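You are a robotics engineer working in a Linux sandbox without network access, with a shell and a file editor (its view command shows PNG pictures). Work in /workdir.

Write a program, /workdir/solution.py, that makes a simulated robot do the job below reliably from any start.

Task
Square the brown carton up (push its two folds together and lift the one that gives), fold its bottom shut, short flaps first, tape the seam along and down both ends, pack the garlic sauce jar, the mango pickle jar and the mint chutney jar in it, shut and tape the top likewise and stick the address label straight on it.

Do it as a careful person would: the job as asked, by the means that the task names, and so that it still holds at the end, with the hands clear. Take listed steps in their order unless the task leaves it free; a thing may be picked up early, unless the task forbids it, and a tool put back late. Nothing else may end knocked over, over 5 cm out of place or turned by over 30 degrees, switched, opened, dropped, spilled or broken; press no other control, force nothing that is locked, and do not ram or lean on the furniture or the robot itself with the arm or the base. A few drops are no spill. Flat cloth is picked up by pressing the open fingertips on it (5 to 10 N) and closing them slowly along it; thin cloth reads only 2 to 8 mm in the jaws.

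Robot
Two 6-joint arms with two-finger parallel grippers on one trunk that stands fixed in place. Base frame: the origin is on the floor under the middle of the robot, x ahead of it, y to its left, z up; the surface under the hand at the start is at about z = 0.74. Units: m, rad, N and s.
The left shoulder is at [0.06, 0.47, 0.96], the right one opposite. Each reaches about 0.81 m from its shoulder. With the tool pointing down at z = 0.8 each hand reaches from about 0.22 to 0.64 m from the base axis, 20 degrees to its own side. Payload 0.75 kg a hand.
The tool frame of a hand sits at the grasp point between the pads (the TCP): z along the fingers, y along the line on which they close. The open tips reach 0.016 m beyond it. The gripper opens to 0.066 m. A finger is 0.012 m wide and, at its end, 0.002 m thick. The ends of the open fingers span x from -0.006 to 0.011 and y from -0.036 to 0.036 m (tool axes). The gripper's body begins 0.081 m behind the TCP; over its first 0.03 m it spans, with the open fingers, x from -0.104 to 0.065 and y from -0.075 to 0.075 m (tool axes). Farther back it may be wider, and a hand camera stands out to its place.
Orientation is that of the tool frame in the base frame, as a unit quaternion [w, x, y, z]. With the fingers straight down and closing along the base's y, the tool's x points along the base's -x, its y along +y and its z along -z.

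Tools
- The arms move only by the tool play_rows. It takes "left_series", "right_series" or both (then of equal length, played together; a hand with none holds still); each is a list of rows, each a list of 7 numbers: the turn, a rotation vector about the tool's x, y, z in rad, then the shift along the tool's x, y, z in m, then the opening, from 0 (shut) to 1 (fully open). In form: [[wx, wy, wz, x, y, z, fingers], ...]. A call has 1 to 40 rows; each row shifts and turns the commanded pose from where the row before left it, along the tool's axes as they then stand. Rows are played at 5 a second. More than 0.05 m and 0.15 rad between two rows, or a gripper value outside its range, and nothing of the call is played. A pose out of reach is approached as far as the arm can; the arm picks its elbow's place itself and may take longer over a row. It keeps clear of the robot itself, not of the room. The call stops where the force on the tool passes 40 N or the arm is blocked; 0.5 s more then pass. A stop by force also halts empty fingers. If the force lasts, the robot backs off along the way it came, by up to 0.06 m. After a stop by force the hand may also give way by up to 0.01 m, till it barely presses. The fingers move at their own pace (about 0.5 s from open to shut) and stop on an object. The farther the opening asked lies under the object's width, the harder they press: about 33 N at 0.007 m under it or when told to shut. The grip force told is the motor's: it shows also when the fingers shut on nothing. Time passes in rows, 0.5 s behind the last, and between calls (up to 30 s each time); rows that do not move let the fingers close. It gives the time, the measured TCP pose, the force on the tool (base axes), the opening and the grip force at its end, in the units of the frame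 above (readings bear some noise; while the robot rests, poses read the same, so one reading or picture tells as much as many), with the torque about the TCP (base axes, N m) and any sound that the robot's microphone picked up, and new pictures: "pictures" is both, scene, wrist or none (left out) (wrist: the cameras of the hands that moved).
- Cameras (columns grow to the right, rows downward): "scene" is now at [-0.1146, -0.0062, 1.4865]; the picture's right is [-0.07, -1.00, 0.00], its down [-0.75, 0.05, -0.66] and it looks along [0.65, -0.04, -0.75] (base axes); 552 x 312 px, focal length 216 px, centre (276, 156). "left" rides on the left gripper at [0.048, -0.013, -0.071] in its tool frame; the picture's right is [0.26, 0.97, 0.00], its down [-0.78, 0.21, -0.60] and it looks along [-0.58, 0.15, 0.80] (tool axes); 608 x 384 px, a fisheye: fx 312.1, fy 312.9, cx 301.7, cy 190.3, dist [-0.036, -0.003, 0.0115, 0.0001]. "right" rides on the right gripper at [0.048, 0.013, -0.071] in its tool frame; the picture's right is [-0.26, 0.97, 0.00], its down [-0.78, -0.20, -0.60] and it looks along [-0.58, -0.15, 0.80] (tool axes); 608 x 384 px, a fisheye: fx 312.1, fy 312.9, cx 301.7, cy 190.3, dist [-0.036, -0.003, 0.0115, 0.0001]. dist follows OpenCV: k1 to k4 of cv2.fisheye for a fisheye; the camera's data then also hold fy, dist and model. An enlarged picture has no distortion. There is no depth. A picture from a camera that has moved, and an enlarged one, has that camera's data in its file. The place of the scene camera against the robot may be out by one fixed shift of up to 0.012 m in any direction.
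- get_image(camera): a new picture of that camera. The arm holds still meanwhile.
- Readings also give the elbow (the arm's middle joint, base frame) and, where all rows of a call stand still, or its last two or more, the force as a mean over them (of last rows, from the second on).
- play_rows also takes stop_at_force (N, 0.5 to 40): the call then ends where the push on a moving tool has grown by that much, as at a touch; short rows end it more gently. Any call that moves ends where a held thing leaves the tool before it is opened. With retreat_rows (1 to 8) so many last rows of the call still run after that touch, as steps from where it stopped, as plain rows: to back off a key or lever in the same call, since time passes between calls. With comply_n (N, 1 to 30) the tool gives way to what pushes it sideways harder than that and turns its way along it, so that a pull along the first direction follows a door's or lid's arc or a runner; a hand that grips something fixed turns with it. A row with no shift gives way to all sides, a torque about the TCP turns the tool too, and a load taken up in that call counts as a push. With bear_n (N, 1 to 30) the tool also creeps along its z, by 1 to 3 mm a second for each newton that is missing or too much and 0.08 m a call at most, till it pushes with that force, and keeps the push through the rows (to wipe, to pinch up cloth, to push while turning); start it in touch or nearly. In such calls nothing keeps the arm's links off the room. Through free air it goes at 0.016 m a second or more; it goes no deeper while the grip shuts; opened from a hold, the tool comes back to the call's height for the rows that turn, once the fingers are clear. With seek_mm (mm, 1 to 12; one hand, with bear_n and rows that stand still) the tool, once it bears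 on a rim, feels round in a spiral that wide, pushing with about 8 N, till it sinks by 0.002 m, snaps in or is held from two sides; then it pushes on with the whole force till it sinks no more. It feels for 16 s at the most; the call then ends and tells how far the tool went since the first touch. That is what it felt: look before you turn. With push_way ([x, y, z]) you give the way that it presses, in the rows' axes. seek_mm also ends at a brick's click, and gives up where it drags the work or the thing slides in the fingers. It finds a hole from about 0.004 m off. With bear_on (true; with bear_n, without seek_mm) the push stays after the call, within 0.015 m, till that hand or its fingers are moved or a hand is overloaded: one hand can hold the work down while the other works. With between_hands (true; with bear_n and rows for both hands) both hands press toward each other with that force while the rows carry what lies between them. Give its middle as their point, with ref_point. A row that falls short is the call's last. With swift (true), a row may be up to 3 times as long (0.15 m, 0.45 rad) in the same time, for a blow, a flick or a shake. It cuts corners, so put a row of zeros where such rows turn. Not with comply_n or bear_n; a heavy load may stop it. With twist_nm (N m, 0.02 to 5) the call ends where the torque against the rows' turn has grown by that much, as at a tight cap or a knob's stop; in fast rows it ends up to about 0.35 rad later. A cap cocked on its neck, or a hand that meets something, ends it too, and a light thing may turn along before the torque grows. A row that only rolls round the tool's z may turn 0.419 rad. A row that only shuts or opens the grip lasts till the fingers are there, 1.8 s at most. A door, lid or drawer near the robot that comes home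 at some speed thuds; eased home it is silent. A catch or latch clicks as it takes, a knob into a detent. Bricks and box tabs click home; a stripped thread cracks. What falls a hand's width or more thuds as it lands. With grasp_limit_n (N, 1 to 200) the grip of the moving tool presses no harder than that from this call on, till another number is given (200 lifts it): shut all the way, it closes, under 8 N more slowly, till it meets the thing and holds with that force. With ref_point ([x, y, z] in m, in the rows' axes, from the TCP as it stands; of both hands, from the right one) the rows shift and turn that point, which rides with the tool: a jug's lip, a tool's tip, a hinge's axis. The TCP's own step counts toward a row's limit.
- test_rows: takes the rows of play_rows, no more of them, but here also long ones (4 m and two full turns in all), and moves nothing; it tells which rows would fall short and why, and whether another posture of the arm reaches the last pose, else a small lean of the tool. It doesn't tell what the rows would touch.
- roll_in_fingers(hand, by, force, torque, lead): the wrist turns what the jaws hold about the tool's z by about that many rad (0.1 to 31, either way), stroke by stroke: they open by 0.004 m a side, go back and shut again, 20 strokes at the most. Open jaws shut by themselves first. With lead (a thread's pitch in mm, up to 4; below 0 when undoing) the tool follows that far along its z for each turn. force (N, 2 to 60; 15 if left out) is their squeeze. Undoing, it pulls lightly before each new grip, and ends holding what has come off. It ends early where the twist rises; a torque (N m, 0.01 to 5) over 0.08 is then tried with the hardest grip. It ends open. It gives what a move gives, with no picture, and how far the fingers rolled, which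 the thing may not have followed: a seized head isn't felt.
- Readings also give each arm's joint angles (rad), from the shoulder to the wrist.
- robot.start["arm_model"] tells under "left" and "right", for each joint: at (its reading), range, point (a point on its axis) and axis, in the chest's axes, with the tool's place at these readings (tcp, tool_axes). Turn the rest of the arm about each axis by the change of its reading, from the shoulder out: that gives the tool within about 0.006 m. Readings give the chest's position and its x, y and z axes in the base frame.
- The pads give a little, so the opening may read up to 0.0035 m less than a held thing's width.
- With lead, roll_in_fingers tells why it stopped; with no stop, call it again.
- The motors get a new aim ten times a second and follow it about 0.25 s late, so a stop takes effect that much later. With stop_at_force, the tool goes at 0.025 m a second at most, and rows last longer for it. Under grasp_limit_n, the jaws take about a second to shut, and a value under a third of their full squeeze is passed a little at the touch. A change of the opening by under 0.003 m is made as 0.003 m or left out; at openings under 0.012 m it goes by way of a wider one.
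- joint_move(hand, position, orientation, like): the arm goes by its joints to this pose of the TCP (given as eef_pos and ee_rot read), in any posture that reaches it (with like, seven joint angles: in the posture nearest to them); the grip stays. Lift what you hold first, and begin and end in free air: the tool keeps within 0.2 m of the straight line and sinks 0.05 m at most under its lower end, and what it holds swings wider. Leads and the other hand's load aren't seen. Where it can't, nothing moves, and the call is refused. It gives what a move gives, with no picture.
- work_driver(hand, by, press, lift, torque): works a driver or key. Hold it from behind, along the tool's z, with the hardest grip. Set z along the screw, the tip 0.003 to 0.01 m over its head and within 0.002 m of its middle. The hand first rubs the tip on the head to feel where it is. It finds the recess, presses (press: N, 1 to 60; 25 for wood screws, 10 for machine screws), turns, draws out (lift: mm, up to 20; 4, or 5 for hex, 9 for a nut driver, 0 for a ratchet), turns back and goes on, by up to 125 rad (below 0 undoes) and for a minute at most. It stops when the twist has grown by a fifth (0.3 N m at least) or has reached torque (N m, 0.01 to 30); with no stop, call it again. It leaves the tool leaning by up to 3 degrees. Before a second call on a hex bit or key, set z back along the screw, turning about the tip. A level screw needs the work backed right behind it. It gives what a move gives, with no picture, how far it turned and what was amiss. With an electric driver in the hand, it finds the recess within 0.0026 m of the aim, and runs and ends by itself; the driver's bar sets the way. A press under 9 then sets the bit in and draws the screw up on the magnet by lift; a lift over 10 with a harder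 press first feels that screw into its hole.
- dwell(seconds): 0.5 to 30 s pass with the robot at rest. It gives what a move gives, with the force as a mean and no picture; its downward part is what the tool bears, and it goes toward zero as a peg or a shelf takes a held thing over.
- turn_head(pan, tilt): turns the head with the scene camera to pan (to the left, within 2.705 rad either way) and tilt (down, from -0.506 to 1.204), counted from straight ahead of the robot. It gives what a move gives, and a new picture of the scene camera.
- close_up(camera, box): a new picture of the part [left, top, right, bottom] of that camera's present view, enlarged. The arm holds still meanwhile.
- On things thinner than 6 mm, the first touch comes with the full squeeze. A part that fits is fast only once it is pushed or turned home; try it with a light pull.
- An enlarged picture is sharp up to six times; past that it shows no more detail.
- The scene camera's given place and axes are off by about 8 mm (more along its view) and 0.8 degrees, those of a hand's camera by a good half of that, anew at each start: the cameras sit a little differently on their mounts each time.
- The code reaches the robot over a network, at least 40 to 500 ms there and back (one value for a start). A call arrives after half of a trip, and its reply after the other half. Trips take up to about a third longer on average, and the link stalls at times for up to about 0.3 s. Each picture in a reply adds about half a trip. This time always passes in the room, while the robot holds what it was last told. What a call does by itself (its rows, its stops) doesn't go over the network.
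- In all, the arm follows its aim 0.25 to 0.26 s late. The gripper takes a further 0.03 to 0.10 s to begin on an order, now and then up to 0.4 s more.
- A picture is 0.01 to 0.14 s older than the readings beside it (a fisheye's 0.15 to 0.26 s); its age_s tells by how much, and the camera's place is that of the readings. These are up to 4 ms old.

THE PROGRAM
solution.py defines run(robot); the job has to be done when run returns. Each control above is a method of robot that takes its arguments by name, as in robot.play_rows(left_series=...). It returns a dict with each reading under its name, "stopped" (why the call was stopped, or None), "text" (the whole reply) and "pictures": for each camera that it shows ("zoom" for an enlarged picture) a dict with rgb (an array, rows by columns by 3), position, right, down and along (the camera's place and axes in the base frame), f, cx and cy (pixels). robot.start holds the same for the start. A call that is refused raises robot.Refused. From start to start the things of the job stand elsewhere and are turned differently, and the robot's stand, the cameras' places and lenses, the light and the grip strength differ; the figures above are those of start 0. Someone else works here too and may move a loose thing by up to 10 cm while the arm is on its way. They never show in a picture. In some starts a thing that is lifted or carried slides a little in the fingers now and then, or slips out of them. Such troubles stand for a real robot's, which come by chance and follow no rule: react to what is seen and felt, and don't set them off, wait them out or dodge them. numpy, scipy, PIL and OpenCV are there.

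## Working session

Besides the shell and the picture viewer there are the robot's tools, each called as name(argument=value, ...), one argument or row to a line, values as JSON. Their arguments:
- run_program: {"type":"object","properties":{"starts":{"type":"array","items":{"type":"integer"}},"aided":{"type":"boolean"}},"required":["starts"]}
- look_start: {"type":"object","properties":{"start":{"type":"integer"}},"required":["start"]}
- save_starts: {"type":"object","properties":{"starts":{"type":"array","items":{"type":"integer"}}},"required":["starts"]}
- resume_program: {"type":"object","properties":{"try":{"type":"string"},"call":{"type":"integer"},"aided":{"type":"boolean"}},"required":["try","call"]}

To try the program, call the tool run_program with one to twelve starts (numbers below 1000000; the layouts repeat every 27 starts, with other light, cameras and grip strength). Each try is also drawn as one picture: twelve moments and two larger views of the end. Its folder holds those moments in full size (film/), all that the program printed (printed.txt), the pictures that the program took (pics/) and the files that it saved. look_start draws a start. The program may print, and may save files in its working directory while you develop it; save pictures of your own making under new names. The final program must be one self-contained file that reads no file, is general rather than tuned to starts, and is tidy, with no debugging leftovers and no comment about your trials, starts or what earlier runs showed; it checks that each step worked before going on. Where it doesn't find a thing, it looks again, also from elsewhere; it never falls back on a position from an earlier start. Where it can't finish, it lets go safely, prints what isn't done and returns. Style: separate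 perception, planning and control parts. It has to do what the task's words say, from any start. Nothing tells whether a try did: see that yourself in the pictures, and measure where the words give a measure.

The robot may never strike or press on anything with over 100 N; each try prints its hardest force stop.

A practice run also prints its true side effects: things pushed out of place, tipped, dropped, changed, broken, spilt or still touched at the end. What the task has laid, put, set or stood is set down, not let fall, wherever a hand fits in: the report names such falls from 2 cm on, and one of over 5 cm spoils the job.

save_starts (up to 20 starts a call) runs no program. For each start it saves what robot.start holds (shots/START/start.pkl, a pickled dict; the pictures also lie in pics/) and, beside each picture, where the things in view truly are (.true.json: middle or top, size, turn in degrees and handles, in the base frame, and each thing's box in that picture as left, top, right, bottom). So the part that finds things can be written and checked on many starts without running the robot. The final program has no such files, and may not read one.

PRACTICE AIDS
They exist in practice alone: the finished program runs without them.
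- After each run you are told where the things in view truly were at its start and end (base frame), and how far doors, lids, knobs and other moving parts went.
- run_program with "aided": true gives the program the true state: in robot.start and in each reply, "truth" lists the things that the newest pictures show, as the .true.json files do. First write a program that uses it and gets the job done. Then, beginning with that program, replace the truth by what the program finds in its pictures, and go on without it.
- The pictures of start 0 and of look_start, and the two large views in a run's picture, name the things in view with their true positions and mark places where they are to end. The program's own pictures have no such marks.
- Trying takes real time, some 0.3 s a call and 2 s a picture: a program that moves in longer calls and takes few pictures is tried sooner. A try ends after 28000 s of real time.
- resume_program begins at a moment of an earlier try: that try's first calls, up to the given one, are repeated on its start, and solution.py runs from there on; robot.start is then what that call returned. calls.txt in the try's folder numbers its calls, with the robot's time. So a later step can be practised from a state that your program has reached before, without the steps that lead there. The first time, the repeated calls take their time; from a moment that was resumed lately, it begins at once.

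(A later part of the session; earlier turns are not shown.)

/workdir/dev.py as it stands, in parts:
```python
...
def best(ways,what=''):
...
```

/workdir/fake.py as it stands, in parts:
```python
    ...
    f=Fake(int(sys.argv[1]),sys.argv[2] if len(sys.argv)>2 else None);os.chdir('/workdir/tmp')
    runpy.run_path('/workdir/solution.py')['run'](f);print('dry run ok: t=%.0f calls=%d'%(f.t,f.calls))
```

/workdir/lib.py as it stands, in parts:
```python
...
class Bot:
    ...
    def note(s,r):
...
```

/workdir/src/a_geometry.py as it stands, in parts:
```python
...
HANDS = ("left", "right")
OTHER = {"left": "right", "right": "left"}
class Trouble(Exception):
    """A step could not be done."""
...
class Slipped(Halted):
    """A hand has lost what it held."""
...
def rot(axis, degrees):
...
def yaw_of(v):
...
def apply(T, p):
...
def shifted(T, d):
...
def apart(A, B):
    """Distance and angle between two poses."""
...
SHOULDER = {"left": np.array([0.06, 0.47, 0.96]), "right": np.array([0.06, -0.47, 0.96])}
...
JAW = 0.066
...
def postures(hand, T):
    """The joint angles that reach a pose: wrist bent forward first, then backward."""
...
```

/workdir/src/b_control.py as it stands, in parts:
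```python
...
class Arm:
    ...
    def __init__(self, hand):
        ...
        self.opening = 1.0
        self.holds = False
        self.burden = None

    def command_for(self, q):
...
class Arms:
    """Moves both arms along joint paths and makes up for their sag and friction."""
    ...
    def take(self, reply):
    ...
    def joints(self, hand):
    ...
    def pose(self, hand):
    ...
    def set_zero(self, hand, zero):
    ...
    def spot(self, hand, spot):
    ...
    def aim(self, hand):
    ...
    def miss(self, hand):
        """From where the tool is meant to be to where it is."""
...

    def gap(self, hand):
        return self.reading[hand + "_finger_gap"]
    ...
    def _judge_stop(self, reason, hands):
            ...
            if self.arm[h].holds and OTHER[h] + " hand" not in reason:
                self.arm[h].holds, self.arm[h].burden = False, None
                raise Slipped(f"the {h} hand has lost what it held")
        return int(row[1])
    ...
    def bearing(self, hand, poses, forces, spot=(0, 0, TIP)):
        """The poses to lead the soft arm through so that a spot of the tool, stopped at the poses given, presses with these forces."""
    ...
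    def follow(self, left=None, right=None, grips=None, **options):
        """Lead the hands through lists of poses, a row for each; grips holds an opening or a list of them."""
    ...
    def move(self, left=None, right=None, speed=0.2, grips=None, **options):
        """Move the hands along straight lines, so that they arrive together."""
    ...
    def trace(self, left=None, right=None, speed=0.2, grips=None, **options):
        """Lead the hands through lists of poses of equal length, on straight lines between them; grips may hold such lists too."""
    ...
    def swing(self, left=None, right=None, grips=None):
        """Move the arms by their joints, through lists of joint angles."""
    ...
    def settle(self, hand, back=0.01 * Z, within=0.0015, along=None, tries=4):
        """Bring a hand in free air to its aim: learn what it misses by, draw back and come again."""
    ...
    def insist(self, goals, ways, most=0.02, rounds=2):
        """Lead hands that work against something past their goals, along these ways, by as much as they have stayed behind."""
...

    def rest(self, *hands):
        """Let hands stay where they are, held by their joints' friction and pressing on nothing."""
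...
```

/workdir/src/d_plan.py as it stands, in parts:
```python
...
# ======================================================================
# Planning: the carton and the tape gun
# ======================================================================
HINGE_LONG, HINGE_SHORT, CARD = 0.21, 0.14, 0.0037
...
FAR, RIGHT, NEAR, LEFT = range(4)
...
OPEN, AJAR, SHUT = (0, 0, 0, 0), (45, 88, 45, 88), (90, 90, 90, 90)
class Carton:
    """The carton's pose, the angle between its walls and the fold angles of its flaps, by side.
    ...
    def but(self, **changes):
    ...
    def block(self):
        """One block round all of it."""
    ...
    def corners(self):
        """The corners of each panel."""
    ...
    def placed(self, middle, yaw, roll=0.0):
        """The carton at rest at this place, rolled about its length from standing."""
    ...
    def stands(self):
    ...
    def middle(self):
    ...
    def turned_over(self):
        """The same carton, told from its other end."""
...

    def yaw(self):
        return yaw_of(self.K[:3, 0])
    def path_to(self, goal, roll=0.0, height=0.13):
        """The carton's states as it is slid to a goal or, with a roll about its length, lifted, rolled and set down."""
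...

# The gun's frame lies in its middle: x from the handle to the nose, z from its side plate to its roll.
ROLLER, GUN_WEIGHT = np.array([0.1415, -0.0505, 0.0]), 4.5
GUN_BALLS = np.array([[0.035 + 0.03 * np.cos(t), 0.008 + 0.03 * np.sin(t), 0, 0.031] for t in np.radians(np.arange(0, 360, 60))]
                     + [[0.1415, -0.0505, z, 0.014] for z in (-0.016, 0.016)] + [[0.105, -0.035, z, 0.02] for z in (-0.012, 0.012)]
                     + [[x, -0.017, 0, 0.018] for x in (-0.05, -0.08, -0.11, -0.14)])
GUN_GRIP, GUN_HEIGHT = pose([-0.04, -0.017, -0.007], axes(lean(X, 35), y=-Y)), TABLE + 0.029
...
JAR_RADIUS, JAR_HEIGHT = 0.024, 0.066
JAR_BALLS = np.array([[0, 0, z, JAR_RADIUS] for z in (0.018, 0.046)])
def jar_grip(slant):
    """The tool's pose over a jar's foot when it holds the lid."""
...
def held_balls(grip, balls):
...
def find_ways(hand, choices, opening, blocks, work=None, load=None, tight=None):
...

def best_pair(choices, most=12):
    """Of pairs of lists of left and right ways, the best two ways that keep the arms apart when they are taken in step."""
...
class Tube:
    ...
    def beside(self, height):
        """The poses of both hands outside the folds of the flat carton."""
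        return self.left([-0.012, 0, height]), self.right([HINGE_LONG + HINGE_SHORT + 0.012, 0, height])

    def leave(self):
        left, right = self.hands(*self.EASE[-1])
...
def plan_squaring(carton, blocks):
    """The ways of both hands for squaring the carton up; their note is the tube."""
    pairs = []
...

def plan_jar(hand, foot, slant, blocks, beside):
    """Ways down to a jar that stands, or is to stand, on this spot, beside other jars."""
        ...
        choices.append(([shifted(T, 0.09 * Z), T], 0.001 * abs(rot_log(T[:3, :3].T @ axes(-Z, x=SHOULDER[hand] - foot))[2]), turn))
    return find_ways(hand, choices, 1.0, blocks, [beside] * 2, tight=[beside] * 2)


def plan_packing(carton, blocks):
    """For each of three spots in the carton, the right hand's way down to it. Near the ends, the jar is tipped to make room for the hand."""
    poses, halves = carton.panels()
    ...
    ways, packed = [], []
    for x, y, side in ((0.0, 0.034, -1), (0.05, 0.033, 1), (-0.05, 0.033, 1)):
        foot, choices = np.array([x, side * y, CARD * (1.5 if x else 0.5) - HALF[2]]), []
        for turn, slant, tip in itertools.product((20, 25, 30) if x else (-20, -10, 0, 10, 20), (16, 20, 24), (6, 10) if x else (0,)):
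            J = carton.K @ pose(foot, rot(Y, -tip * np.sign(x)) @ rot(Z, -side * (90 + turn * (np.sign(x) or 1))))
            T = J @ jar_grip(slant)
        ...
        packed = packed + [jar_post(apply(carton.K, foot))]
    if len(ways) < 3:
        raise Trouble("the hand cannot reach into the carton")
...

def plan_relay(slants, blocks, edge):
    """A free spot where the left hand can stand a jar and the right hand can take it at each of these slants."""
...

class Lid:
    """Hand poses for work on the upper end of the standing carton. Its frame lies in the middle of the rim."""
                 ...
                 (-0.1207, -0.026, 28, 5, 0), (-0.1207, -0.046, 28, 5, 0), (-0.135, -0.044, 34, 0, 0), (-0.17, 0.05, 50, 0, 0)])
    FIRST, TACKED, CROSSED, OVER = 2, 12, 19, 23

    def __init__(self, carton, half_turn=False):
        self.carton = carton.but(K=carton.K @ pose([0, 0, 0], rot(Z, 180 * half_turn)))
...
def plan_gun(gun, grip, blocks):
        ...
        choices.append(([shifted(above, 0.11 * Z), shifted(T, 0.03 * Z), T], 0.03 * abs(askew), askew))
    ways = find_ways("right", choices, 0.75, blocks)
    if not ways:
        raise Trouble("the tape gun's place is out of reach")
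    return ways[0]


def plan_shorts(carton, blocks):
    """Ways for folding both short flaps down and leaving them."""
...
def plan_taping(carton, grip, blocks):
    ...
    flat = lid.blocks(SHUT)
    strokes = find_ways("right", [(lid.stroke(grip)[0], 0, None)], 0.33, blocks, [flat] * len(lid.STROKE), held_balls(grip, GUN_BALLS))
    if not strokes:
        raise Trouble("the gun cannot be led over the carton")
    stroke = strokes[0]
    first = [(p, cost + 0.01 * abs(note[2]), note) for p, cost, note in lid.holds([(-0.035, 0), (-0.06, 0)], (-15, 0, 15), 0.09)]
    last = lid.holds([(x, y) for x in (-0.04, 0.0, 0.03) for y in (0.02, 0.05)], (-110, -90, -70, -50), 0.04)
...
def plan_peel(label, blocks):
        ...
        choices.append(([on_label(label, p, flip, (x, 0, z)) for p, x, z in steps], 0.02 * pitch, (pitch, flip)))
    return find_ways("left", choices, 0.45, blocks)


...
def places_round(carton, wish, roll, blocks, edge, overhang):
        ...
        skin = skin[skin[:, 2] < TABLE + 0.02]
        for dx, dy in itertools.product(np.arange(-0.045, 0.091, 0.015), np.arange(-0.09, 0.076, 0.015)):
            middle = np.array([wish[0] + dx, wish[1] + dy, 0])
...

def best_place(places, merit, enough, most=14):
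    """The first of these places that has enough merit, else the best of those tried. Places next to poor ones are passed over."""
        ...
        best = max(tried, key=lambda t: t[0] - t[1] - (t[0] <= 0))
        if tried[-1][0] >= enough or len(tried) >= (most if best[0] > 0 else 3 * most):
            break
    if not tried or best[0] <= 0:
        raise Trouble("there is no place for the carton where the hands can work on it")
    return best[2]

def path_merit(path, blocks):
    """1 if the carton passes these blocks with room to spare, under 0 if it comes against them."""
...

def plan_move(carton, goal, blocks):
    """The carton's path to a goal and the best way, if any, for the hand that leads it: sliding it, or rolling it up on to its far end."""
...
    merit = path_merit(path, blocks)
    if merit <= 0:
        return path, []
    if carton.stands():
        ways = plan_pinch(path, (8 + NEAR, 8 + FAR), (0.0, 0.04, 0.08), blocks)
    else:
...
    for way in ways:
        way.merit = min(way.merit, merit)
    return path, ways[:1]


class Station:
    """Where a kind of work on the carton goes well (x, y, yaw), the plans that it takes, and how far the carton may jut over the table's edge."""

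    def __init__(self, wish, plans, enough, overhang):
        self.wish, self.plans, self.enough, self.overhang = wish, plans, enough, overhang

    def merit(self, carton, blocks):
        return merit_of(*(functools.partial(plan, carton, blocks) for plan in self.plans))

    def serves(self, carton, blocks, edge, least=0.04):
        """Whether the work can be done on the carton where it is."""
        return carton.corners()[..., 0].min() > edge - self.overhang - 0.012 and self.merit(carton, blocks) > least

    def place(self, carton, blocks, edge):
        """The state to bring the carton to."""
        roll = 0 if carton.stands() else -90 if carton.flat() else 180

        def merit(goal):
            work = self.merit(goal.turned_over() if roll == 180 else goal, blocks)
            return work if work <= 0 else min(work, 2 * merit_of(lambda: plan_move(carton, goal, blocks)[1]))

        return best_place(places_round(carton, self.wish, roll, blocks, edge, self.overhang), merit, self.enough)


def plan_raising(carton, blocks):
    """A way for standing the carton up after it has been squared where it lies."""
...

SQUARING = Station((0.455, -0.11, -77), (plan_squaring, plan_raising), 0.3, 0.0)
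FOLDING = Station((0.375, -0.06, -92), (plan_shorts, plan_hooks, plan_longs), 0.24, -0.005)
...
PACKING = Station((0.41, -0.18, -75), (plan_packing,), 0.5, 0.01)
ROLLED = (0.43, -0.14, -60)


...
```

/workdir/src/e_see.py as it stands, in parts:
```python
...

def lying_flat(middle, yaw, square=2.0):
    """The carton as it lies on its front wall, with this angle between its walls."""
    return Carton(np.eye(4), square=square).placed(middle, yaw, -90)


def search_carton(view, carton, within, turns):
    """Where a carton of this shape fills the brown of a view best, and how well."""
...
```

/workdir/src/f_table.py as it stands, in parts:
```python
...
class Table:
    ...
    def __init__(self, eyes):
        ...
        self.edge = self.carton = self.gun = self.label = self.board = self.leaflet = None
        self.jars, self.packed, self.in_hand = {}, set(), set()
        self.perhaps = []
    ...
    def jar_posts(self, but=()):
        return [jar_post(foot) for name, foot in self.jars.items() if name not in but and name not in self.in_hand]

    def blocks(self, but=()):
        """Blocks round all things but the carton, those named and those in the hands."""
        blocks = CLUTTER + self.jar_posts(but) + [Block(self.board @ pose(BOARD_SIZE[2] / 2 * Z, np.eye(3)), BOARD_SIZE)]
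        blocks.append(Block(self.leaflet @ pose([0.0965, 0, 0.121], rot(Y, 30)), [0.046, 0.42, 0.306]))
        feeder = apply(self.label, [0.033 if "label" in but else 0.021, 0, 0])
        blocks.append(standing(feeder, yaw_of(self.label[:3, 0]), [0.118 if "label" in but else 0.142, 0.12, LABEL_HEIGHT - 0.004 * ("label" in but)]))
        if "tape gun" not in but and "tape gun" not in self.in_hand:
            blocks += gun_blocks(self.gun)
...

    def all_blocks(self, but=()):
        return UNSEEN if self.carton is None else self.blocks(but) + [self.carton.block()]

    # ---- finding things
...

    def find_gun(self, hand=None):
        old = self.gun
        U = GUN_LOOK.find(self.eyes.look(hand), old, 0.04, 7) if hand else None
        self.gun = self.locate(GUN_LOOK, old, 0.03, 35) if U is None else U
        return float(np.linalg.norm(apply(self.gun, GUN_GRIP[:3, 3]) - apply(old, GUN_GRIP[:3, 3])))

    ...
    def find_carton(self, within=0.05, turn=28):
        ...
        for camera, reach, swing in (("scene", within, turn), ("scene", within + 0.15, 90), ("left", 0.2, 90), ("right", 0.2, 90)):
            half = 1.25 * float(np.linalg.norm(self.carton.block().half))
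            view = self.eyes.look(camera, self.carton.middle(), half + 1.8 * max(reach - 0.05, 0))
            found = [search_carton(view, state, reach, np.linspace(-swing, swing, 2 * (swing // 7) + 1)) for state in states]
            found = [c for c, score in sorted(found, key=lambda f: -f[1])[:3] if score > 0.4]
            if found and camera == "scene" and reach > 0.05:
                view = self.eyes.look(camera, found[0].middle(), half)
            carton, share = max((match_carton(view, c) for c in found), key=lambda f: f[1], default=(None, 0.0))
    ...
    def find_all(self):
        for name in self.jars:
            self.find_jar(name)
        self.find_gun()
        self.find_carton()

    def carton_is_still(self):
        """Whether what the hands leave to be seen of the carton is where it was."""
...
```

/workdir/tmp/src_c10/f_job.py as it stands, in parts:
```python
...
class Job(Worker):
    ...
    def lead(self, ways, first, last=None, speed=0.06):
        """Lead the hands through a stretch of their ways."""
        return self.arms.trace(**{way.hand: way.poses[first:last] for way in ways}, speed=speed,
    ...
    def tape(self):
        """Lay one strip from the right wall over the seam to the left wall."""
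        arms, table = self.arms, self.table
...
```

```bash
cd /workdir/tmp && python3 - <<'E'
from ed import *
sub('d_plan.py','np.arange(-0.09, 0.076, 0.015)','np.arange(-0.135, 0.076, 0.015)')
sub('d_plan.py','enough, most=14):','enough, most=40):')
sub('d_plan.py','(most if best[0] > 0 else 3 * most)','(most if best[0] > 0.5 * enough else 3 * most)')
sub('d_plan.py','''ROLLED = (0.43, -0.14, -60)
''','''

def plan_turning(carton, blocks, edge):
    """The carton's path and the hands' ways for laying it on its side, so that it can then be stood on its other end."""
    def merit(goal):
        path, upright = carton.path_to(goal, -90), goal.placed(PACKING.wish, PACKING.wish[2], 180)
        room = path_merit(path, blocks)
        return room if room <= 0 else min(room, merit_of(lambda: plan_roll(path, blocks), lambda: plan_move(goal, upright, blocks[:1])[1]))

    path = carton.path_to(best_place(places_round(carton, (0.43, -0.14, -60), -90, blocks, edge, 0.02), merit, 0.25, 10), -90)
    return path, plan_roll(path, blocks)
''')
sub('d_plan.py','''def plan_shorts(''','''def plan_gun_aside(gun, blocks):
    """A place for the gun that is farther from the carton."""
    places = [pose([x, min(gun[1, 3] - 0.06, -0.535), GUN_HEIGHT], rot(Z, yaw)) for x in (0.42, 0.45) for yaw in (-10, 0, 10)]
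    return max(places, key=lambda T: merit_of(lambda: [plan_gun(T, GUN_GRIP, blocks)]))


def plan_shorts(''')
E
cat > /workdir/src/g_job.py <<'E'
from b_control import *
from f_table import *

# ======================================================================
# Control: moving about the table
# ======================================================================

class Worker:
    """Moves the hands about the table without touching what is known to be on it."""

    def __init__(self, robot):
        self.arms = Arms(robot)
        self.eyes = Eyes(robot, self.arms)
        self.table = Table(self.eyes)
        self.load = dict.fromkeys(HANDS)

    def balls(self, hand, q=None, opening=None):
        arm = self.arms.arm[hand]
        return arm_balls(hand, arm.aim if q is None else q, arm.opening if opening is None else opening, self.load[hand])

    def routes(self, goals, wide):
        """Free routes to these joint angles for one arm after the other, in the order given."""
        blocks = self.table.all_blocks() + [TABLE_TOP]
        where, routes = {h: self.arms.arm[h].aim for h in HANDS}, {}
        for h, goal in goals:
            other = self.balls(OTHER[h], where[OTHER[h]], wide[OTHER[h]])

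            def gap(q):
                balls = self.balls(h, q, wide[h])
                return min(room_gap(balls, blocks), own_gap(h, balls), ball_gap(balls, other))

            routes[h], where[h] = find_route(where[h], goal, gap), goal
        return routes

    def go(self, left=None, right=None, grips=None):
        """Bring the arms to these joint angles by free ways, together where that is safe."""
        goals = [(h, q) for h, q in zip(HANDS, (left, right)) if q is not None]
        grips = {h: (grips or {}).get(h, self.arms.arm[h].opening) for h in HANDS}
        wide = {h: max(grips[h], self.arms.arm[h].opening) for h in HANDS}
        try:
            routes = self.routes(goals, wide)
        except Trouble:
            routes = self.routes(goals[::-1], wide)
        swept = [np.vstack([self.balls(h, q, wide[h]) for a, b in zip([self.arms.arm[h].aim] + r, r) for q in between(a, b, 0.2)])
                 for h, r in routes.items()]
        for turn in [routes] if len(routes) == 2 and ball_gap(*swept) > 0.02 else [{h: r} for h, r in routes.items()]:
            self.arms.swing(**turn, grips=grips)

    def away(self, hand):
        return apart(self.arms.aim(hand), HOME[hand])[0] > 0.03

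    def home(self, *hands):
        goals = {h: postures(h, HOME[h])[0] for h in hands or HANDS if self.away(h)}
        if goals:
            self.go(**goals)

    def start(self, *ways):
        """Bring the hands to where these ways begin."""
        self.home(*[h for h in HANDS if self.load[h] is None and h not in [way.hand for way in ways]] or [])
        self.go(**{way.hand: way.path[0] for way in ways}, grips={way.hand: way.grips[0] for way in ways})
        for way in ways:
            self.arms.settle(way.hand)
E
echo
```

```text
(no output)
```

```bash
cd /workdir/tmp && python3 - <<'E'
from ed import *
sub('b_control.py','''        self.holds = False
        self.burden = None
''','''        self.hold(None)

    def hold(self, name, load=None, burden=None):
        """Note what the hand holds, the balls that fill it, and its weight with the spot where that acts."""
        self.holds, self.load, self.burden = name, load, burden
''')
sub('b_control.py','''                self.arm[h].holds, self.arm[h].burden = False, None
                raise Slipped(f"the {h} hand has lost what it held")''','''                lost = self.arm[h].holds
                self.arm[h].hold(None)
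                raise Slipped(f"the {lost} has slipped out of the {h} hand")''')
sub('b_control.py','''    def gap(self, hand):''','''    def held(self):
        return [arm.holds for arm in self.arm.values()]

    def gap(self, hand):''')
sub('b_control.py','''    def rest(self, *hands):''','''    def grasp(self, hand, name, least, most, load=None, burden=None):
        """Shut the fingers on a thing whose width lies between these bounds."""
        opening = self.arm[hand].opening
        self.grip(**{hand: 0.0})
        if not least <= self.gap(hand) <= most:
            self.grip(**{hand: opening})
            raise Trouble(f"the {hand} hand has missed the {name}")
        self.arm[hand].hold(name, load, burden)

    def release(self, hand, opening):
        self.arm[hand].hold(None)
        self.grip(**{hand: opening})

    def dwell(self, seconds):
        self.take(self.robot.dwell(seconds=seconds))

    def rest(self, *hands):''')
sub('f_table.py','self.jars, self.packed, self.in_hand = {}, set(), set()','self.jars, self.packed = {}, []')
sub('f_table.py','if name not in but and name not in self.in_hand]','if name not in (*but, *self.eyes.arms.held())]')
sub('f_table.py','if "tape gun" not in but and "tape gun" not in self.in_hand:','if "tape gun" not in (*but, *self.eyes.arms.held()):')
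sub('f_table.py','''        for name in self.jars:
            self.find_jar(name)
''','''        for name in self.jars:
            self.find_jar(name)
''')
sub('f_table.py','''    def find_gun(self, hand=None):''','''    def confirm_packed(self, name, foot, hand):
        """See that a jar stands on this spot in the carton."""
        T = pose(foot, np.eye(3))
        if all(JAR_LOOKS[name].find(self.eyes.look(camera, foot, 0.2), T, 0.04, 0) is None for camera in (hand, "scene")):
            raise Trouble(f"the {name} is not to be seen in the carton")
        del self.jars[name]
        self.packed.append(name)

    def spots(self):
        """Spots between the arms where a jar can stand, on the table or on the board."""
        grid = np.array([self.ground([x, y, 0]) for x in np.arange(self.edge + 0.045, 0.5, 0.02) for y in np.arange(-0.1, 0.13, 0.02)])
        beyond = (np.abs(apply(np.linalg.inv(self.board), grid)[:, :2]) - BOARD_SIZE[:2] / 2).max(axis=1)
        return grid[np.abs(beyond) > JAR_RADIUS + 0.008]

    def find_gun(self, hand=None):''')
sub('f_table.py','''        self.gun = self.locate(GUN_LOOK, old, 0.03, 35) if U is None else U
''','''        self.gun = self.locate(GUN_LOOK, old, 0.03, 35) if U is None else U
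''')
sub('f_table.py','''    def all_blocks(self, but=()):
        return UNSEEN if self.carton is None else self.blocks(but) + [self.carton.block()]
''','''    def all_blocks(self, but=()):
        return UNSEEN if self.carton is None else self.blocks(but) + [self.carton.block()]
''')
sub('f_table.py','''        blocks = CLUTTER + self.jar_posts(but) + [Block(self.board @ pose(BOARD_SIZE[2] / 2 * Z, np.eye(3)), BOARD_SIZE)]
''','''        blocks = CLUTTER + self.jar_posts(but)
        if "board" not in but:
            blocks.append(standing(self.board[:3, 3], yaw_of(self.board[:3, 0]), BOARD_SIZE))
''')
cut('d_plan.py','def plan_relay(','class Lid:','''def plan_relay(spots, slant, blocks):
    """Of these spots, a free one where the left hand can stand a jar and the right hand can take it at this slant."""
    spots = [p for p in spots if room_gap(np.array([[*(p + 0.02 * Z), JAR_RADIUS]]), blocks) > 0.03]
    best = (0.0, None)
    for p in sorted(spots, key=lambda p: max(np.linalg.norm(p - s) for s in SHOULDER.values()))[:25]:
        best = max(best, (merit_of(lambda: plan_jar("left", p, 20, blocks)[:1], lambda: plan_jar("right", p, slant, blocks)[:1]), p), key=lambda b: b[0])
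        if best[0] > 0.7:
            break
    if best[1] is None:
        raise Trouble("there is no spot where a jar can change hands")
    return best[1]


''')
sub('d_plan.py','def plan_jar(hand, foot, slant, blocks, beside):','def plan_jar(hand, foot, slant, blocks, beside=()):')
sub('d_plan.py','blocks, [beside] * 2, tight=[beside] * 2)','blocks, [list(beside)] * 2, tight=[beside] * 2)')
sub('d_plan.py','''def best_pair(''','''def best_way(ways, what):
    if not ways:
        raise Trouble(f"no hand finds a way to {what}")
    return ways[0]


def best_pair(''')
sub('d_plan.py','''    ways = find_ways("right", choices, 0.75, blocks)
    if not ways:
        raise Trouble("the tape gun's place is out of reach")
    return ways[0]
''','''    return best_way(find_ways("right", choices, 0.75, blocks), "the tape gun's place")
''')
sub('d_plan.py','''    strokes = find_ways("right", [(lid.stroke(grip)[0], 0, None)], 0.33, blocks, [flat] * len(lid.STROKE), held_balls(grip, GUN_BALLS))
    if not strokes:
        raise Trouble("the gun cannot be led over the carton")
    stroke = strokes[0]
''','''    strokes = find_ways("right", [(lid.stroke(grip)[0], 0, None)], 0.33, blocks, [flat] * len(lid.STROKE), held_balls(grip, GUN_BALLS))
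    stroke = best_way(strokes, "lead the gun over the carton")
''')
sub('d_plan.py','''    return find_ways("left", choices, 0.45, blocks)
''','''    return best_way(find_ways("left", choices, 0.45, blocks), "the label")
''')
sub('d_plan.py','''        return self.left([-0.012, 0, height]), self.right(''','''        return self.left([-0.012, 0, height + 0.002]), self.right(''')
sub('d_plan.py','''    def leave(self):''','''    def outcomes(self, carton):
        """The states that the carton may be left in."""
        fold = apply(self.T, HINGE_LONG / 2 * X) + carton.K[:3, 2] * ((carton.middle() - self.T[:3, 3]) @ carton.K[:3, 2])
        return [lying_flat(fold + self.T[:3, 0] * (shift + HINGE_SHORT / 2 * np.cos(np.radians(square))), carton.yaw(), square)
                for square, shift in ((86, self.shift + 0.01), (55, self.shift / 2), (28, 0.01), (2, 0.01))]

    def leave(self):''')
cut('e_see.py','def lying_flat(','def search_carton','')
sub('d_plan.py','''# The gun's frame lies''','''def lying_flat(middle, yaw, square=2.0):
    """The carton as it lies on a long wall, with this angle between its walls."""
    return Carton(np.eye(4), square=square).placed(middle, yaw, -90)


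# The gun's frame lies''')
cut('d_plan.py','def plan_move(','def plan_raising','''def plan_move(carton, goal, blocks):
    """The best way, if any, for a hand that brings the carton to a goal: sliding it, or rolling it up on to its far end."""
    path = carton.path_to(goal, 0 if carton.stands() or carton.flat() else -90)
    merit = path_merit(path, blocks)
    if merit <= 0:
        return []
    if carton.stands():
        ways = plan_pinch(path, (8 + NEAR, 8 + FAR), (0.0, 0.04, 0.08), blocks)
    else:
        ways = plan_sliding(path, blocks) if carton.flat() else plan_pinch(path, (4 + NEAR,), (0.0,), blocks)
    for way in ways:
        way.merit = min(way.merit, merit)
    return ways[:1]


class Station:
    """Where a kind of work on the carton goes well (x, y, yaw), the plans that it takes, and how far the carton may jut over the table's edge."""

    def __init__(self, wish, plans, enough, overhang, upright=True):
        self.wish, self.plans, self.enough, self.overhang, self.upright = wish, plans, enough, overhang, upright

    def merit(self, carton, blocks, edge=0.0):
        """How well the work can be done on the carton where it is."""
        if carton.stands() != self.upright or carton.corners()[..., 0].min() < edge - self.overhang - 0.012:
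            return -1.0
        return merit_of(*(functools.partial(plan, carton, blocks) for plan in self.plans))

    def place(self, carton, blocks, edge):
        """The state to bring the carton to, and its merit."""
        roll = 0 if carton.stands() else -90 if carton.flat() else 180

        def merit(goal):
            work = self.merit(goal.upright(), blocks)
            return work if work <= 0 else min(work, 2 * merit_of(lambda: plan_move(carton, goal, blocks)))

        return best_place(places_round(carton, self.wish, roll, blocks, edge, self.overhang), merit, self.enough)


''')
sub('d_plan.py','''    def yaw(self):''','''    def upright(self):
        return self.turned_over() if self.K[2, 2] < -0.7 else self

    def yaw(self):''')
sub('d_plan.py','(plan_squaring, plan_raising), 0.3, 0.0)','(plan_squaring, plan_raising), 0.3, 0.0, upright=False)')
sub('d_plan.py','lambda: plan_move(goal, upright, blocks[:1])[1]))','lambda: plan_move(goal, upright, blocks[:1])))')
sub('d_plan.py','''    path = carton.path_to(best_place(places_round(carton, (0.43, -0.14, -60), -90, blocks, edge, 0.02), merit, 0.25, 10), -90)
    return path, plan_roll(path, blocks)
''','''    goal, value = best_place(places_round(carton, (0.43, -0.14, -60), -90, blocks, edge, 0.02), merit, 0.25, 10)
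    if value <= 0:
        raise Trouble("there is no room to turn the carton over")
    return goal
''')
sub('d_plan.py','''def plan_turning(carton, blocks, edge):
    """The carton's path and the hands' ways for laying it on its side, so that it can then be stood on its other end."""''','''def plan_turning(carton, blocks, edge):
    """The state to lay the carton on its side in, so that it can then be stood on its other end."""''')
cut('d_plan.py','def best_place(','def path_merit','''def best_place(places, merit, enough, most=40):
    """The first of these places that has enough merit, else the best of those tried; and its merit. Places next to poor ones are passed over."""
    tried, best = [], (-1.0, 0.0, None)
    for cost, carton in places:
        if any(value < enough - 0.15 and apart(carton.K, other.K)[0] < 0.02 and apart(carton.K, other.K)[1] < 0.15 for value, _, other in tried):
            continue
        tried.append((merit(carton), cost, carton))
        best = max(tried, key=lambda t: min(t[0], enough) - 0.2 * t[1] - (t[0] <= 0))
        if tried[-1][0] >= enough or len(tried) >= (most if best[0] > 0.5 * enough else 3 * most):
            break
    return best[2], best[0]


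''')
E
rm /workdir/src/f_job.py; cat > /workdir/src/g_job.py <<'E'
from b_control import *
from f_table import *

# ======================================================================
# Control: moving about the table
# ======================================================================

class Worker:
    """Moves the hands about the table without touching what is known to be on it."""

    def __init__(self, robot):
        self.arms = Arms(robot)
        self.eyes = Eyes(robot, self.arms)
        self.table = Table(self.eyes)

    def balls(self, hand, q=None, opening=0.0):
        arm = self.arms.arm[hand]
        return arm_balls(hand, arm.aim if q is None else q, max(opening, self.arms.gap(hand) / JAW), arm.load)

    def routes(self, goals, grips):
        """Free routes to these joint angles for one arm after the other, in the order given."""
        blocks = self.table.all_blocks() + [TABLE_TOP]
        where, routes = {h: self.arms.arm[h].aim for h in HANDS}, {}
        for h, goal in goals:
            other = self.balls(OTHER[h], where[OTHER[h]], grips[OTHER[h]])

            def gap(q):
                balls = self.balls(h, q, grips[h])
                return min(room_gap(balls, blocks), own_gap(h, balls), ball_gap(balls, other))

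            routes[h], where[h] = find_route(where[h], goal, gap), goal
        return routes

    def go(self, left=None, right=None, grips=None):
        """Bring the arms to these joint angles by free ways, together where that is safe. Fingers that hold something stay shut."""
        goals = [(h, q) for h, q in zip(HANDS, (left, right)) if q is not None]
        grips = {h: arm.opening if arm.holds else (grips or {}).get(h, arm.opening) for h, arm in self.arms.arm.items()}
        try:
            routes = self.routes(goals, grips)
        except Trouble:
            routes = self.routes(goals[::-1], grips)
        swept = [np.vstack([self.balls(h, q, grips[h]) for a, b in zip([self.arms.arm[h].aim] + r, r) for q in between(a, b, 0.2)])
                 for h, r in routes.items()]
        for turn in [routes] if len(routes) == 2 and ball_gap(*swept) > 0.02 else [{h: r} for h, r in routes.items()]:
            self.arms.swing(**turn, grips=grips)

    def away(self, hand):
        return np.abs(self.arms.arm[hand].aim - postures(hand, HOME[hand])[0]).max() > 0.1

    def home(self, *hands):
        self.go(**{h: postures(h, HOME[h])[0] for h in hands or HANDS if self.away(h)})

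    def start(self, *ways):
        """Bring the hands to where these ways begin."""
        self.go(**{way.hand: way.path[0] for way in ways}, grips={way.hand: way.grips[0] for way in ways})
        for way in ways:
            self.arms.settle(way.hand)

    def lead(self, ways, first, last=None, speed=0.06):
        """Lead the hands through a stretch of their ways."""
        self.arms.trace(**{way.hand: way.poses[first:last] for way in ways}, speed=speed, grips={way.hand: way.grips[first:last] for way in ways})

    def press(self, hand, T, force):
        """Touch down at a pose and bear on it."""
        self.arms.trace(**{hand: [T] + self.arms.bearing(hand, [T], -force * Z)}, speed=0.045)

    def approach(self, plan, find, hover):
        """Bring a hand along its way to a thing, up to the pose hover(way). It looks again as it goes, since things get moved."""
        way = plan()
        for _ in range(4):
            self.start(way)
            hand, moved = way.hand, find(way.hand)
            way = plan()
            if moved < 0.02 and np.abs(way.path[0] - self.arms.arm[hand].aim).max() < 0.2:
                self.arms.move(**{hand: hover(way)}, speed=0.12)
                self.arms.settle(hand)
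                if find(hand) < 0.007:
                    return way
                self.arms.move(**{hand: way.poses[0]}, speed=0.12)
                way = plan()
        raise Trouble("a thing does not stay where it is seen")

    def meet_carton(self, plan):
        """Bring the hands to the start of the ways that a plan gives. If the carton is moved meanwhile, plan again."""
        table = self.table
        for _ in range(3):
            before, ways = table.carton, plan()
            self.start(*ways)
            if table.carton_is_still():
                return ways
            self.home()
            table.find_carton()
            if alike(before.K, table.carton.K):
                self.start(*ways)
                return ways
        raise Trouble("the carton does not stay where it is seen")

    def withdraw(self, hand):
        """Draw a hand back and up from wherever it is."""
        arms = self.arms
        arms.rest(hand)
        if arms.arm[hand].holds == "carton":
            arms.release(hand, 0.45)
        T = arms.aim(hand)
        for back, up in ((0.02, 0.1), (0.05, 0.08), (0.0, 0.06), (0.03, 0.02)):
            try:
                return arms.trace(**{hand: [shifted(T, -back * T[:3, 2] + rise * Z) for rise in (0.005, up)]}, speed=0.08)
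            except Trouble:
                pass


# ======================================================================
# Control: the job
# ======================================================================

class Job(Worker):
    """The steps of the job. Each goes by what is seen, so it can be taken again after trouble."""

    def __init__(self, robot):
        super().__init__(robot)
        self.gun_place = self.gauge = None
        self.fold_heights = itertools.cycle((0.0, -0.0012, 0.0013))
        self.taped = set()

    def steps(self):
        return [("looking the table over", self.look_round), ("squaring the carton up", self.square_up),
                ("folding the bottom shut", self.fold), ("taping the bottom", self.tape),
                ("turning the carton over", self.turn_over), ("packing the jars", self.pack),
                ("folding the top shut", self.fold), ("taping the top", lambda: self.tape(last=True)),
                ("sticking the label on", self.stick_label)]

    def run(self):
        steps = self.steps()
        for i, (name, step) in enumerate(steps):
            if not self.attempt(name, step):
                self.give_up()
                return print("Not done: " + ", ".join(name for name, _ in steps[i:]))
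        print("The carton is packed, taped and labelled.")

    def attempt(self, name, step, tries=5):
        for turn in range(tries):
            try:
                if turn:
                    self.recover()
                step()
                return True
            except (Trouble, self.arms.robot.Refused) as trouble:
                print(f"Trouble in {name}: {trouble}")
        return False

    def let_go(self):
        """Get clear, and put down what the hands hold where it came from."""
        for hand in HANDS:
            if self.away(hand):
                self.withdraw(hand)
        for hand, name in zip(HANDS, self.arms.held()):
            if name in self.table.jars:
                self.home(OTHER[hand])
                self.stand_jar(hand, self.table.jars[name], self.jar_slant)
            elif name == "tape gun":
                self.lay_gun(self.table.gun)
        self.home()

    def recover(self):
        self.let_go()
        if self.table.carton is not None:
            self.table.find_all()

    def give_up(self):
        try:
            self.let_go()
            if self.gun_place is not None and apart(self.table.gun, self.gun_place)[0] > 0.03:
                self.take_gun()
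                self.lay_gun(self.gun_place)
                self.home()
        except (Trouble, self.arms.robot.Refused) as trouble:
            print(f"Trouble in letting go: {trouble}")

    # ---- looking round

    def look_round(self):
        """Find the things, and from views of the flat carton learn where the cameras and hands truly are."""
        arms, eyes, table = self.arms, self.eyes, self.table
        self.home()
        eyes.open()
        table.survey()
        calibration = eyes.calibration
        calibration.seen_carton = table.carton
        calibration.add("scene", None, table.view_of_carton())
        for hand in HANDS:
            arms.set_zero(hand, np.zeros(6))
            for q in plan_views(hand, calibration.mount(hand), table.carton.middle(), table.all_blocks(), self.balls(OTHER[hand])):
                self.go(**{hand: q})
                arms.dwell(0.5)
                calibration.add(hand, eyes.joints(hand), eyes.look(hand))
            self.home(hand)
        calibration.drop_strays()
        table.survey()
        if not alike(table.carton.K, calibration.carton().K, 0.4) or min(sum(look[0] == h for look in calibration.looks) for h in HANDS) < 5:
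            raise Trouble("the views of the carton do not agree")
        for hand in HANDS:
            arms.set_zero(hand, calibration.zero(hand))
        self.gun_place = table.gun

    # ---- moving the carton

    def bring(self, station):
        """See that the carton is where a kind of work can be done on it."""
        table, least = self.table, 0.75 * station.enough
        for _ in range(4):
            if station.merit(table.carton, table.blocks(), table.edge) > least:
                return
            goal, merit = station.place(table.carton, table.blocks(), table.edge)
            if merit < 0.6 * station.enough and self.move_gun_aside():
                continue
            if merit <= 0:
                raise Trouble("there is no place for the carton where the hands can work on it")
            self.carry(goal)
            least = min(0.05, merit / 2)
        raise Trouble("the carton does not come to its place")

    def carry(self, goal):
        """Bring the carton to a goal: flat, under the fingertips; else by a flap."""
        arms, table = self.arms, self.table
        way, = self.meet_carton(lambda: [best_way(plan_move(table.carton, goal, table.blocks()), "move the carton")])
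        hand, before = way.hand, table.carton
        arms.move(**{hand: shifted(way.poses[1], 0.01 * Z) if before.flat() else way.poses[1]}, speed=0.08)
        if before.flat():
            self.press(hand, way.poses[1], 8.0)
            table.expect(goal, before)
            arms.trace(**{hand: arms.bearing(hand, way.poses[2:-1], -8.0 * Z)}, speed=0.06)
        else:
            arms.grasp(hand, "carton", 0.0012, 0.006)
            table.expect(goal.upright(), before)
            arms.trace(**{hand: [shifted(T, 0.004 * Z) for T in way.poses[1:-1]]}, speed=0.12)
            arms.move(**{hand: way.poses[-2]}, speed=0.05)
            arms.release(hand, way.grips[0])
        arms.move(**{hand: way.poses[-1]}, speed=0.1)
        self.home()
        table.find_carton()

    def turn_over(self):
        """Lay the carton on its side between both hands, then stand it on its shut end."""
        arms, table = self.arms, self.table
        if table.carton.stands() and min(table.carton.lower) < 45:
            goal = plan_turning(table.carton, table.blocks(), table.edge)
            ways = self.meet_carton(lambda: plan_roll(table.carton.path_to(goal, -90), table.blocks()))
            pushes = np.array([c.K[:3, 0] * 10.0 * (gap == 0) for c, gap in squeeze_steps(table.carton.path_to(goal, -90))])
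            table.expect(goal, table.carton)
            arms.trace(*(arms.bearing(way.hand, way.poses, side * pushes)[1:] for way, side in zip(ways, (1, -1))), speed=0.07)
            self.home()
            table.find_carton()
            if table.carton.stands():
                raise Trouble("the carton has not turned")
        self.bring(PACKING)

    # ---- squaring up

    def square_up(self):
        table = self.table
        if table.carton.square < 76:
            if table.carton.flat():
                self.bring(SQUARING)
            tube = self.meet_carton(lambda: plan_squaring(table.carton, table.blocks()))[0].note
            square, outcomes = max(table.carton.square, 2.0), tube.outcomes(table.carton)
            table.expect(*outcomes)
            self.touch_folds(tube, square)
            self.bend(tube, self.lift_fold(tube) if square < 25 else (square, 0.0))
            self.home()
            table.find_carton(0.06)
        if table.carton.square < 76:
            raise Trouble("the carton has not stayed square")

    def touch_folds(self, tube, square):
        """Feel for the table beside both folds. Then hold the right fingertip at its fold's height and slide the carton against it."""
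        arms = self.arms
        arms.move(*tube.beside(0.02))
        for depth in (0.005, 0.009, 0.013):
            arms.move(*tube.beside(-depth), speed=0.04)
            if min(arms.miss(h)[2] for h in HANDS) > 0.0025:
                break
        left, right = (arms.spot(h, tube.TIPS[h])[2] - TABLE for h in HANDS)
        fold = HINGE_LONG * X + tube.right_fold(square) + (right + next(self.fold_heights)) * Z
        arms.move(tube.left([-0.012, 0, left - 0.002]), tube.right([HINGE_LONG + HINGE_SHORT + 0.012, 0, fold[2] + 0.012]), speed=0.1)
        arms.move(right=tube.right(fold + 0.01 * X), speed=0.03)
        arms.settle("right", along=Z, within=0.001)
        arms.rest("right")
        arms.move(left=tube.left([0.02, 0, left - 0.002]), speed=0.03)
        arms.rest("left")
        tube.align(*(arms.spot(h, tube.TIPS[h]) for h in HANDS), square)

    def lift_fold(self, tube):
        """Push the folds together and lift the right one till the carton gives. Gives the angle and the squeeze that it took."""
        arms = self.arms

        def span():
            return np.linalg.norm(np.subtract(*(arms.spot(h, tube.TIPS[h]) for h in HANDS)))

        flat = span()
        for square, squeeze in tube.LIFT:
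            arms.move(right=tube.hands(square, 0, squeeze)[1], speed=0.03)
            if square > 18 and span() < flat - 0.007:
                return square, squeeze
        arms.move(right=tube.hands(3, 0, 0.0)[1], speed=0.05)
        raise Trouble("the carton does not give")

    def bend(self, tube, reached):
        """Bend the walls well past square, since they spring back, and ease them off."""
        arms, last = self.arms, np.array([reached[0], 0, reached[1], 0, 0])
        for key in [key for key in tube.BEND if key[0] > reached[0] + 5] + list(tube.EASE):
            arms.follow(*zip(*(tube.hands(*k) for k in np.linspace(last, key, 6)[1:])))
            last = key
            if key == tube.BEND[-1]:
                arms.dwell(15)
        for hands, speed in zip(tube.leave(), (0.04, 0.15)):
            arms.move(*hands, speed=speed)

    # ---- folding

    def fold(self):
        """Fold the upper flaps, the short ones first. The long ones are left ajar over them."""
        table = self.table
        for _ in range(7):
            upper = table.carton.upper
            shorts, longs = min(upper[LEFT], upper[RIGHT]), min(upper[FAR], upper[NEAR])
            if table.carton.stands() and longs > 33 and shorts > 72:
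                self.taped = set()
                return
            if not table.carton.stands() or shorts < 30:
                self.bring(FOLDING)
                self.fold_shorts()
            elif shorts < 72 or longs < 7:
                self.bring(FOLDING)
                self.hook_longs()
            else:
                self.fold_longs()
            self.home()
            table.find_carton()
        raise Trouble("the flaps do not stay down")

    def fold_shorts(self):
        table = self.table
        ways = self.meet_carton(lambda: plan_shorts(table.carton, table.blocks()))
        table.expect(table.carton.but(upper=(0, 55, 0, 55)), table.carton)
        self.lead(ways, 1)

    def hook_longs(self):
        """Hold the short flaps down and start the long ones over them, from both ends at once."""
        table = self.table
        ways = self.meet_carton(lambda: plan_hooks(table.carton, table.blocks()))
        across = table.carton.K[:3, 1]
        table.expect(table.carton.but(upper=(18, 82, 18, 82)), table.carton)
        for i in range(1, 6):
            self.lead(ways, i, i + 1, 0.05)
        self.arms.insist({way.hand: way.poses[5] for way in ways}, {"left": across, "right": -across})
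        self.lead(ways, 6, speed=0.05)

    def fold_longs(self):
        table = self.table
        if merit_of(lambda: plan_longs(table.carton, table.blocks())) < 0.05:
            self.bring(FOLDING)
        ways = self.meet_carton(lambda: plan_longs(table.carton, table.blocks()))
        table.expect(table.carton.but(upper=AJAR), table.carton)
        self.lead(ways, 1, -1, 0.05)
        self.lead(ways, -1)

    # ---- jars

    def take_jar(self, hand, name, slant):
        arms, table = self.arms, self.table

        def plan():
            return best_way(plan_jar(hand, table.jars[name], slant, table.all_blocks(but=table.jars), table.jar_posts(but=[name])), "the " + name)

        way = self.approach(plan, lambda hand: table.find_jar(name, hand), lambda way: shifted(way.poses[1], 0.035 * Z))
        arms.move(**{hand: way.poses[1]}, speed=0.06)
        arms.grasp(hand, name, 0.034, 0.045, held_balls(jar_grip(slant), JAR_BALLS))
        self.jar_slant = slant
        arms.move(**{hand: way.poses[0]}, speed=0.1)

    def set_jar(self, way):
        arms, hand = self.arms, way.hand
        self.go(**{hand: way.path[0]})
        arms.trace(**{hand: way.poses[1:-1] + [shifted(way.poses[-1], 0.05 * Z)]}, speed=0.12)
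        arms.settle(hand)
        arms.move(**{hand: shifted(way.poses[-1], -0.002 * Z)}, speed=0.04)
        arms.release(hand, way.grips[0])
        arms.trace(**{hand: way.poses[::-1]}, speed=0.12)

    def stand_jar(self, hand, foot, slant):
        table, name = self.table, self.arms.arm[hand].holds
        self.set_jar(best_way(plan_jar(hand, foot, slant, table.all_blocks(but=table.jars), table.jar_posts()), "stand a jar down"))
        table.jars[name] = foot

    def pack(self):
        """Put the jars in with the right hand. Those that are too far for it, the left hand stands nearer first."""
        table = self.table
        while table.jars:
            self.bring(PACKING)
            name = min(table.jars, key=lambda n: np.linalg.norm(table.jars[n] - SHOULDER["right"]))
            slant = plan_packing(table.carton, table.blocks())[len(table.packed)].note[0]
            others = table.all_blocks(but=table.jars)
            if merit_of(lambda: plan_jar("right", table.jars[name], slant, others, table.jar_posts(but=[name]))[:1]) < 0.35:
                relay = plan_relay(table.spots(), slant, table.all_blocks(but=[name, "board"]))
                self.take_jar("left", name, 20)
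                self.stand_jar("left", relay, 20)
                self.home()
            self.take_jar("right", name, slant)
            way, = self.meet_carton(lambda: [plan_packing(table.carton, table.blocks(), slant, len(table.packed))[-1]])
            self.set_jar(way)
            table.confirm_packed(name, way.note[1], "right")
            self.home()
            table.find_carton()

    # ---- taping

    def find_gun(self, hand):
        """Find the gun again. If someone has moved it, the place that it belongs in has moved with it."""
        old, moved = self.table.gun, self.table.find_gun(hand)
        if moved > 0.02:
            self.gun_place = pose(self.gun_place[:3, 3] + self.table.gun[:3, 3] - old[:3, 3], self.table.gun[:3, :3] @ old[:3, :3].T @ self.gun_place[:3, :3])
        return moved

    def take_gun(self):
        arms, table = self.arms, self.table
        way = self.approach(lambda: plan_gun(table.gun, GUN_GRIP, table.all_blocks(but=["tape gun"])), self.find_gun, lambda way: way.poses[1])
        arms.move(right=way.poses[2], speed=0.05)
        arms.grasp("right", "tape gun", 0.019, 0.025, held_balls(GUN_GRIP, GUN_BALLS))
        felt = np.linalg.inv(table.gun) @ arms.pose("right")
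        grip = pose([felt[0, 3], GUN_GRIP[1, 3], felt[2, 3]], GUN_GRIP[:3, :3])
        self.gauge = GripGauge(self.eyes.look("right"), self.eyes.calibration.mount("right"), grip)
        arms.arm["right"].burden = (GUN_WEIGHT, apply(np.linalg.inv(grip), [0.02, 0, 0]))
        arms.trace(right=way.poses[1::-1], speed=0.1)

    def gun_grip(self):
        return self.gauge.read(self.eyes.look("right"))

    def lay_gun(self, place):
        arms, table = self.arms, self.table
        way = plan_gun(place, self.gun_grip(), table.all_blocks())
        self.go(right=way.path[0])
        arms.move(right=way.poses[1], speed=0.1)
        arms.move(right=way.poses[2], speed=0.04)
        arms.arm["right"].burden = None
        arms.move(right=way.poses[2])
        arms.release("right", way.grips[0])
        table.gun = place
        arms.trace(right=way.poses[1::-1], speed=0.1)
        table.find_gun("right")

    def move_gun_aside(self):
        """Make room by laying the gun farther off for the time being. False if it is there already."""
        place = plan_gun_aside(self.gun_place, self.table.blocks(but=["tape gun"]))
        if self.table.gun[1, 3] < place[1, 3] + 0.025:
            return False
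        self.take_gun()
        self.lay_gun(place)
        self.home()
        self.table.find_carton()
        return True

    def hold_lid(self, way):
        self.start(way)
        self.press("left", way.poses[1], 20.0)

    def leave_lid(self, way):
        self.arms.trace(left=way.poses[::-1], speed=0.06)
        self.home("left")

    def roll_tape(self, lid, first, last=None):
        """Lead the gun through a stretch of its stroke. Tape that sticks is heard to come off the roll; where it is silent, press harder."""
        arms, grip = self.arms, self.gun_grip()
        (poses, pushes), roller, harder = lid.stroke(grip), apply(np.linalg.inv(grip), ROLLER), 1.0
        for i in range(len(poses))[first:last]:
            harder = harder if pushes[i].any() else 1.0
            for more in (0.0, 0.3, 0.3) if i in lid.CELLS and i not in self.taped else (0.0,):
                arms.heard, harder = [], min(harder + more, 1.9)
                arms.trace(right=arms.bearing("right", poses[i:i + 1], pushes[i] * harder, roller), speed=0.04)
                if "rip" in arms.heard:
                    self.taped.add(i)
                    break

    def tape(self, last=False):
        """Lay one strip from the right wall over the seam to the left wall."""
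        arms, table = self.arms, self.table
        if not self.taped >= set(Lid.CELLS):
            if not self.taped:
                self.bring(TAPING)
            self.take_gun()
            grip, holds = self.gun_grip(), []

            def plan():
                stroke, *holds[:] = plan_taping(table.carton, grip, table.blocks())
                return stroke, holds[0]

            self.meet_carton(plan)
            lid = Lid(table.carton)
            table.expect(table.carton.but(upper=SHUT), table.carton)
            self.hold_lid(holds[0])
            self.roll_tape(lid, 1, lid.FIRST)
            arms.settle("right", 0.01 * lid.T[:3, 0])
            self.roll_tape(lid, lid.FIRST, lid.TACKED)
            self.leave_lid(holds[0])
            self.roll_tape(lid, lid.TACKED, lid.CROSSED)
            self.hold_lid(holds[1])
            self.roll_tape(lid, lid.CROSSED, lid.OVER)
            arms.settle("right", 0.008 * Z)
            self.roll_tape(lid, lid.OVER)
            self.leave_lid(holds[1])
            self.lay_gun(self.gun_place if last else table.gun)
            self.home()
            table.find_carton()
        if not self.taped >= set(Lid.CELLS):
            raise Trouble("the tape has not stuck all along")
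        if last and not alike(table.gun, self.gun_place, 2.5):
            self.take_gun()
            self.lay_gun(self.gun_place)
            self.home()
        table.expect(table.carton.but(upper=SHUT))

    # ---- label

    def peel_label(self):
        arms, table = self.arms, self.table
        way = self.approach(lambda: plan_peel(table.label, table.all_blocks(but=["label"])), table.find_label, lambda way: way.poses[1])
        arms.move(left=way.poses[2], speed=0.04)
        arms.grasp("left", "label", 0.0, 0.002, np.array([[0, 0, z, 0.035] for z in (0.03, 0.07)]))
        for T in way.poses[3:]:
            arms.move(left=T, speed=0.03)
        self.label_flip = way.note[1]

    def stick_label(self):
        """Lay the label on one long flap with the left hand, and press it on with the right."""
        arms, table = self.arms, self.table
        if arms.arm["left"].holds != "label":
            self.peel_label()
        presses = []

        def plan():
            lay, *presses[:] = plan_label(table.carton, self.label_flip, table.blocks())
            return [lay]

        lay, = self.meet_carton(plan)
        press = presses[0]
        arms.move(left=lay.poses[1])
        arms.settle("left")
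        arms.arm["left"].hold(None)
        arms.trace(left=lay.poses[2:5], speed=0.04)
        self.start(press)
        self.press("right", press.poses[1], 8.0)
        arms.trace(right=press.poses[2:4], speed=0.05)
        self.press("right", press.poses[4], 8.0)
        arms.follow(left=[lay.poses[5]] * 3, grips={"left": lay.grips[5]})
        arms.move(left=lay.poses[6], speed=0.03)
        arms.move(left=lay.poses[7], speed=0.08)
        self.home("left")
        arms.trace(right=press.poses[5:7], speed=0.05)
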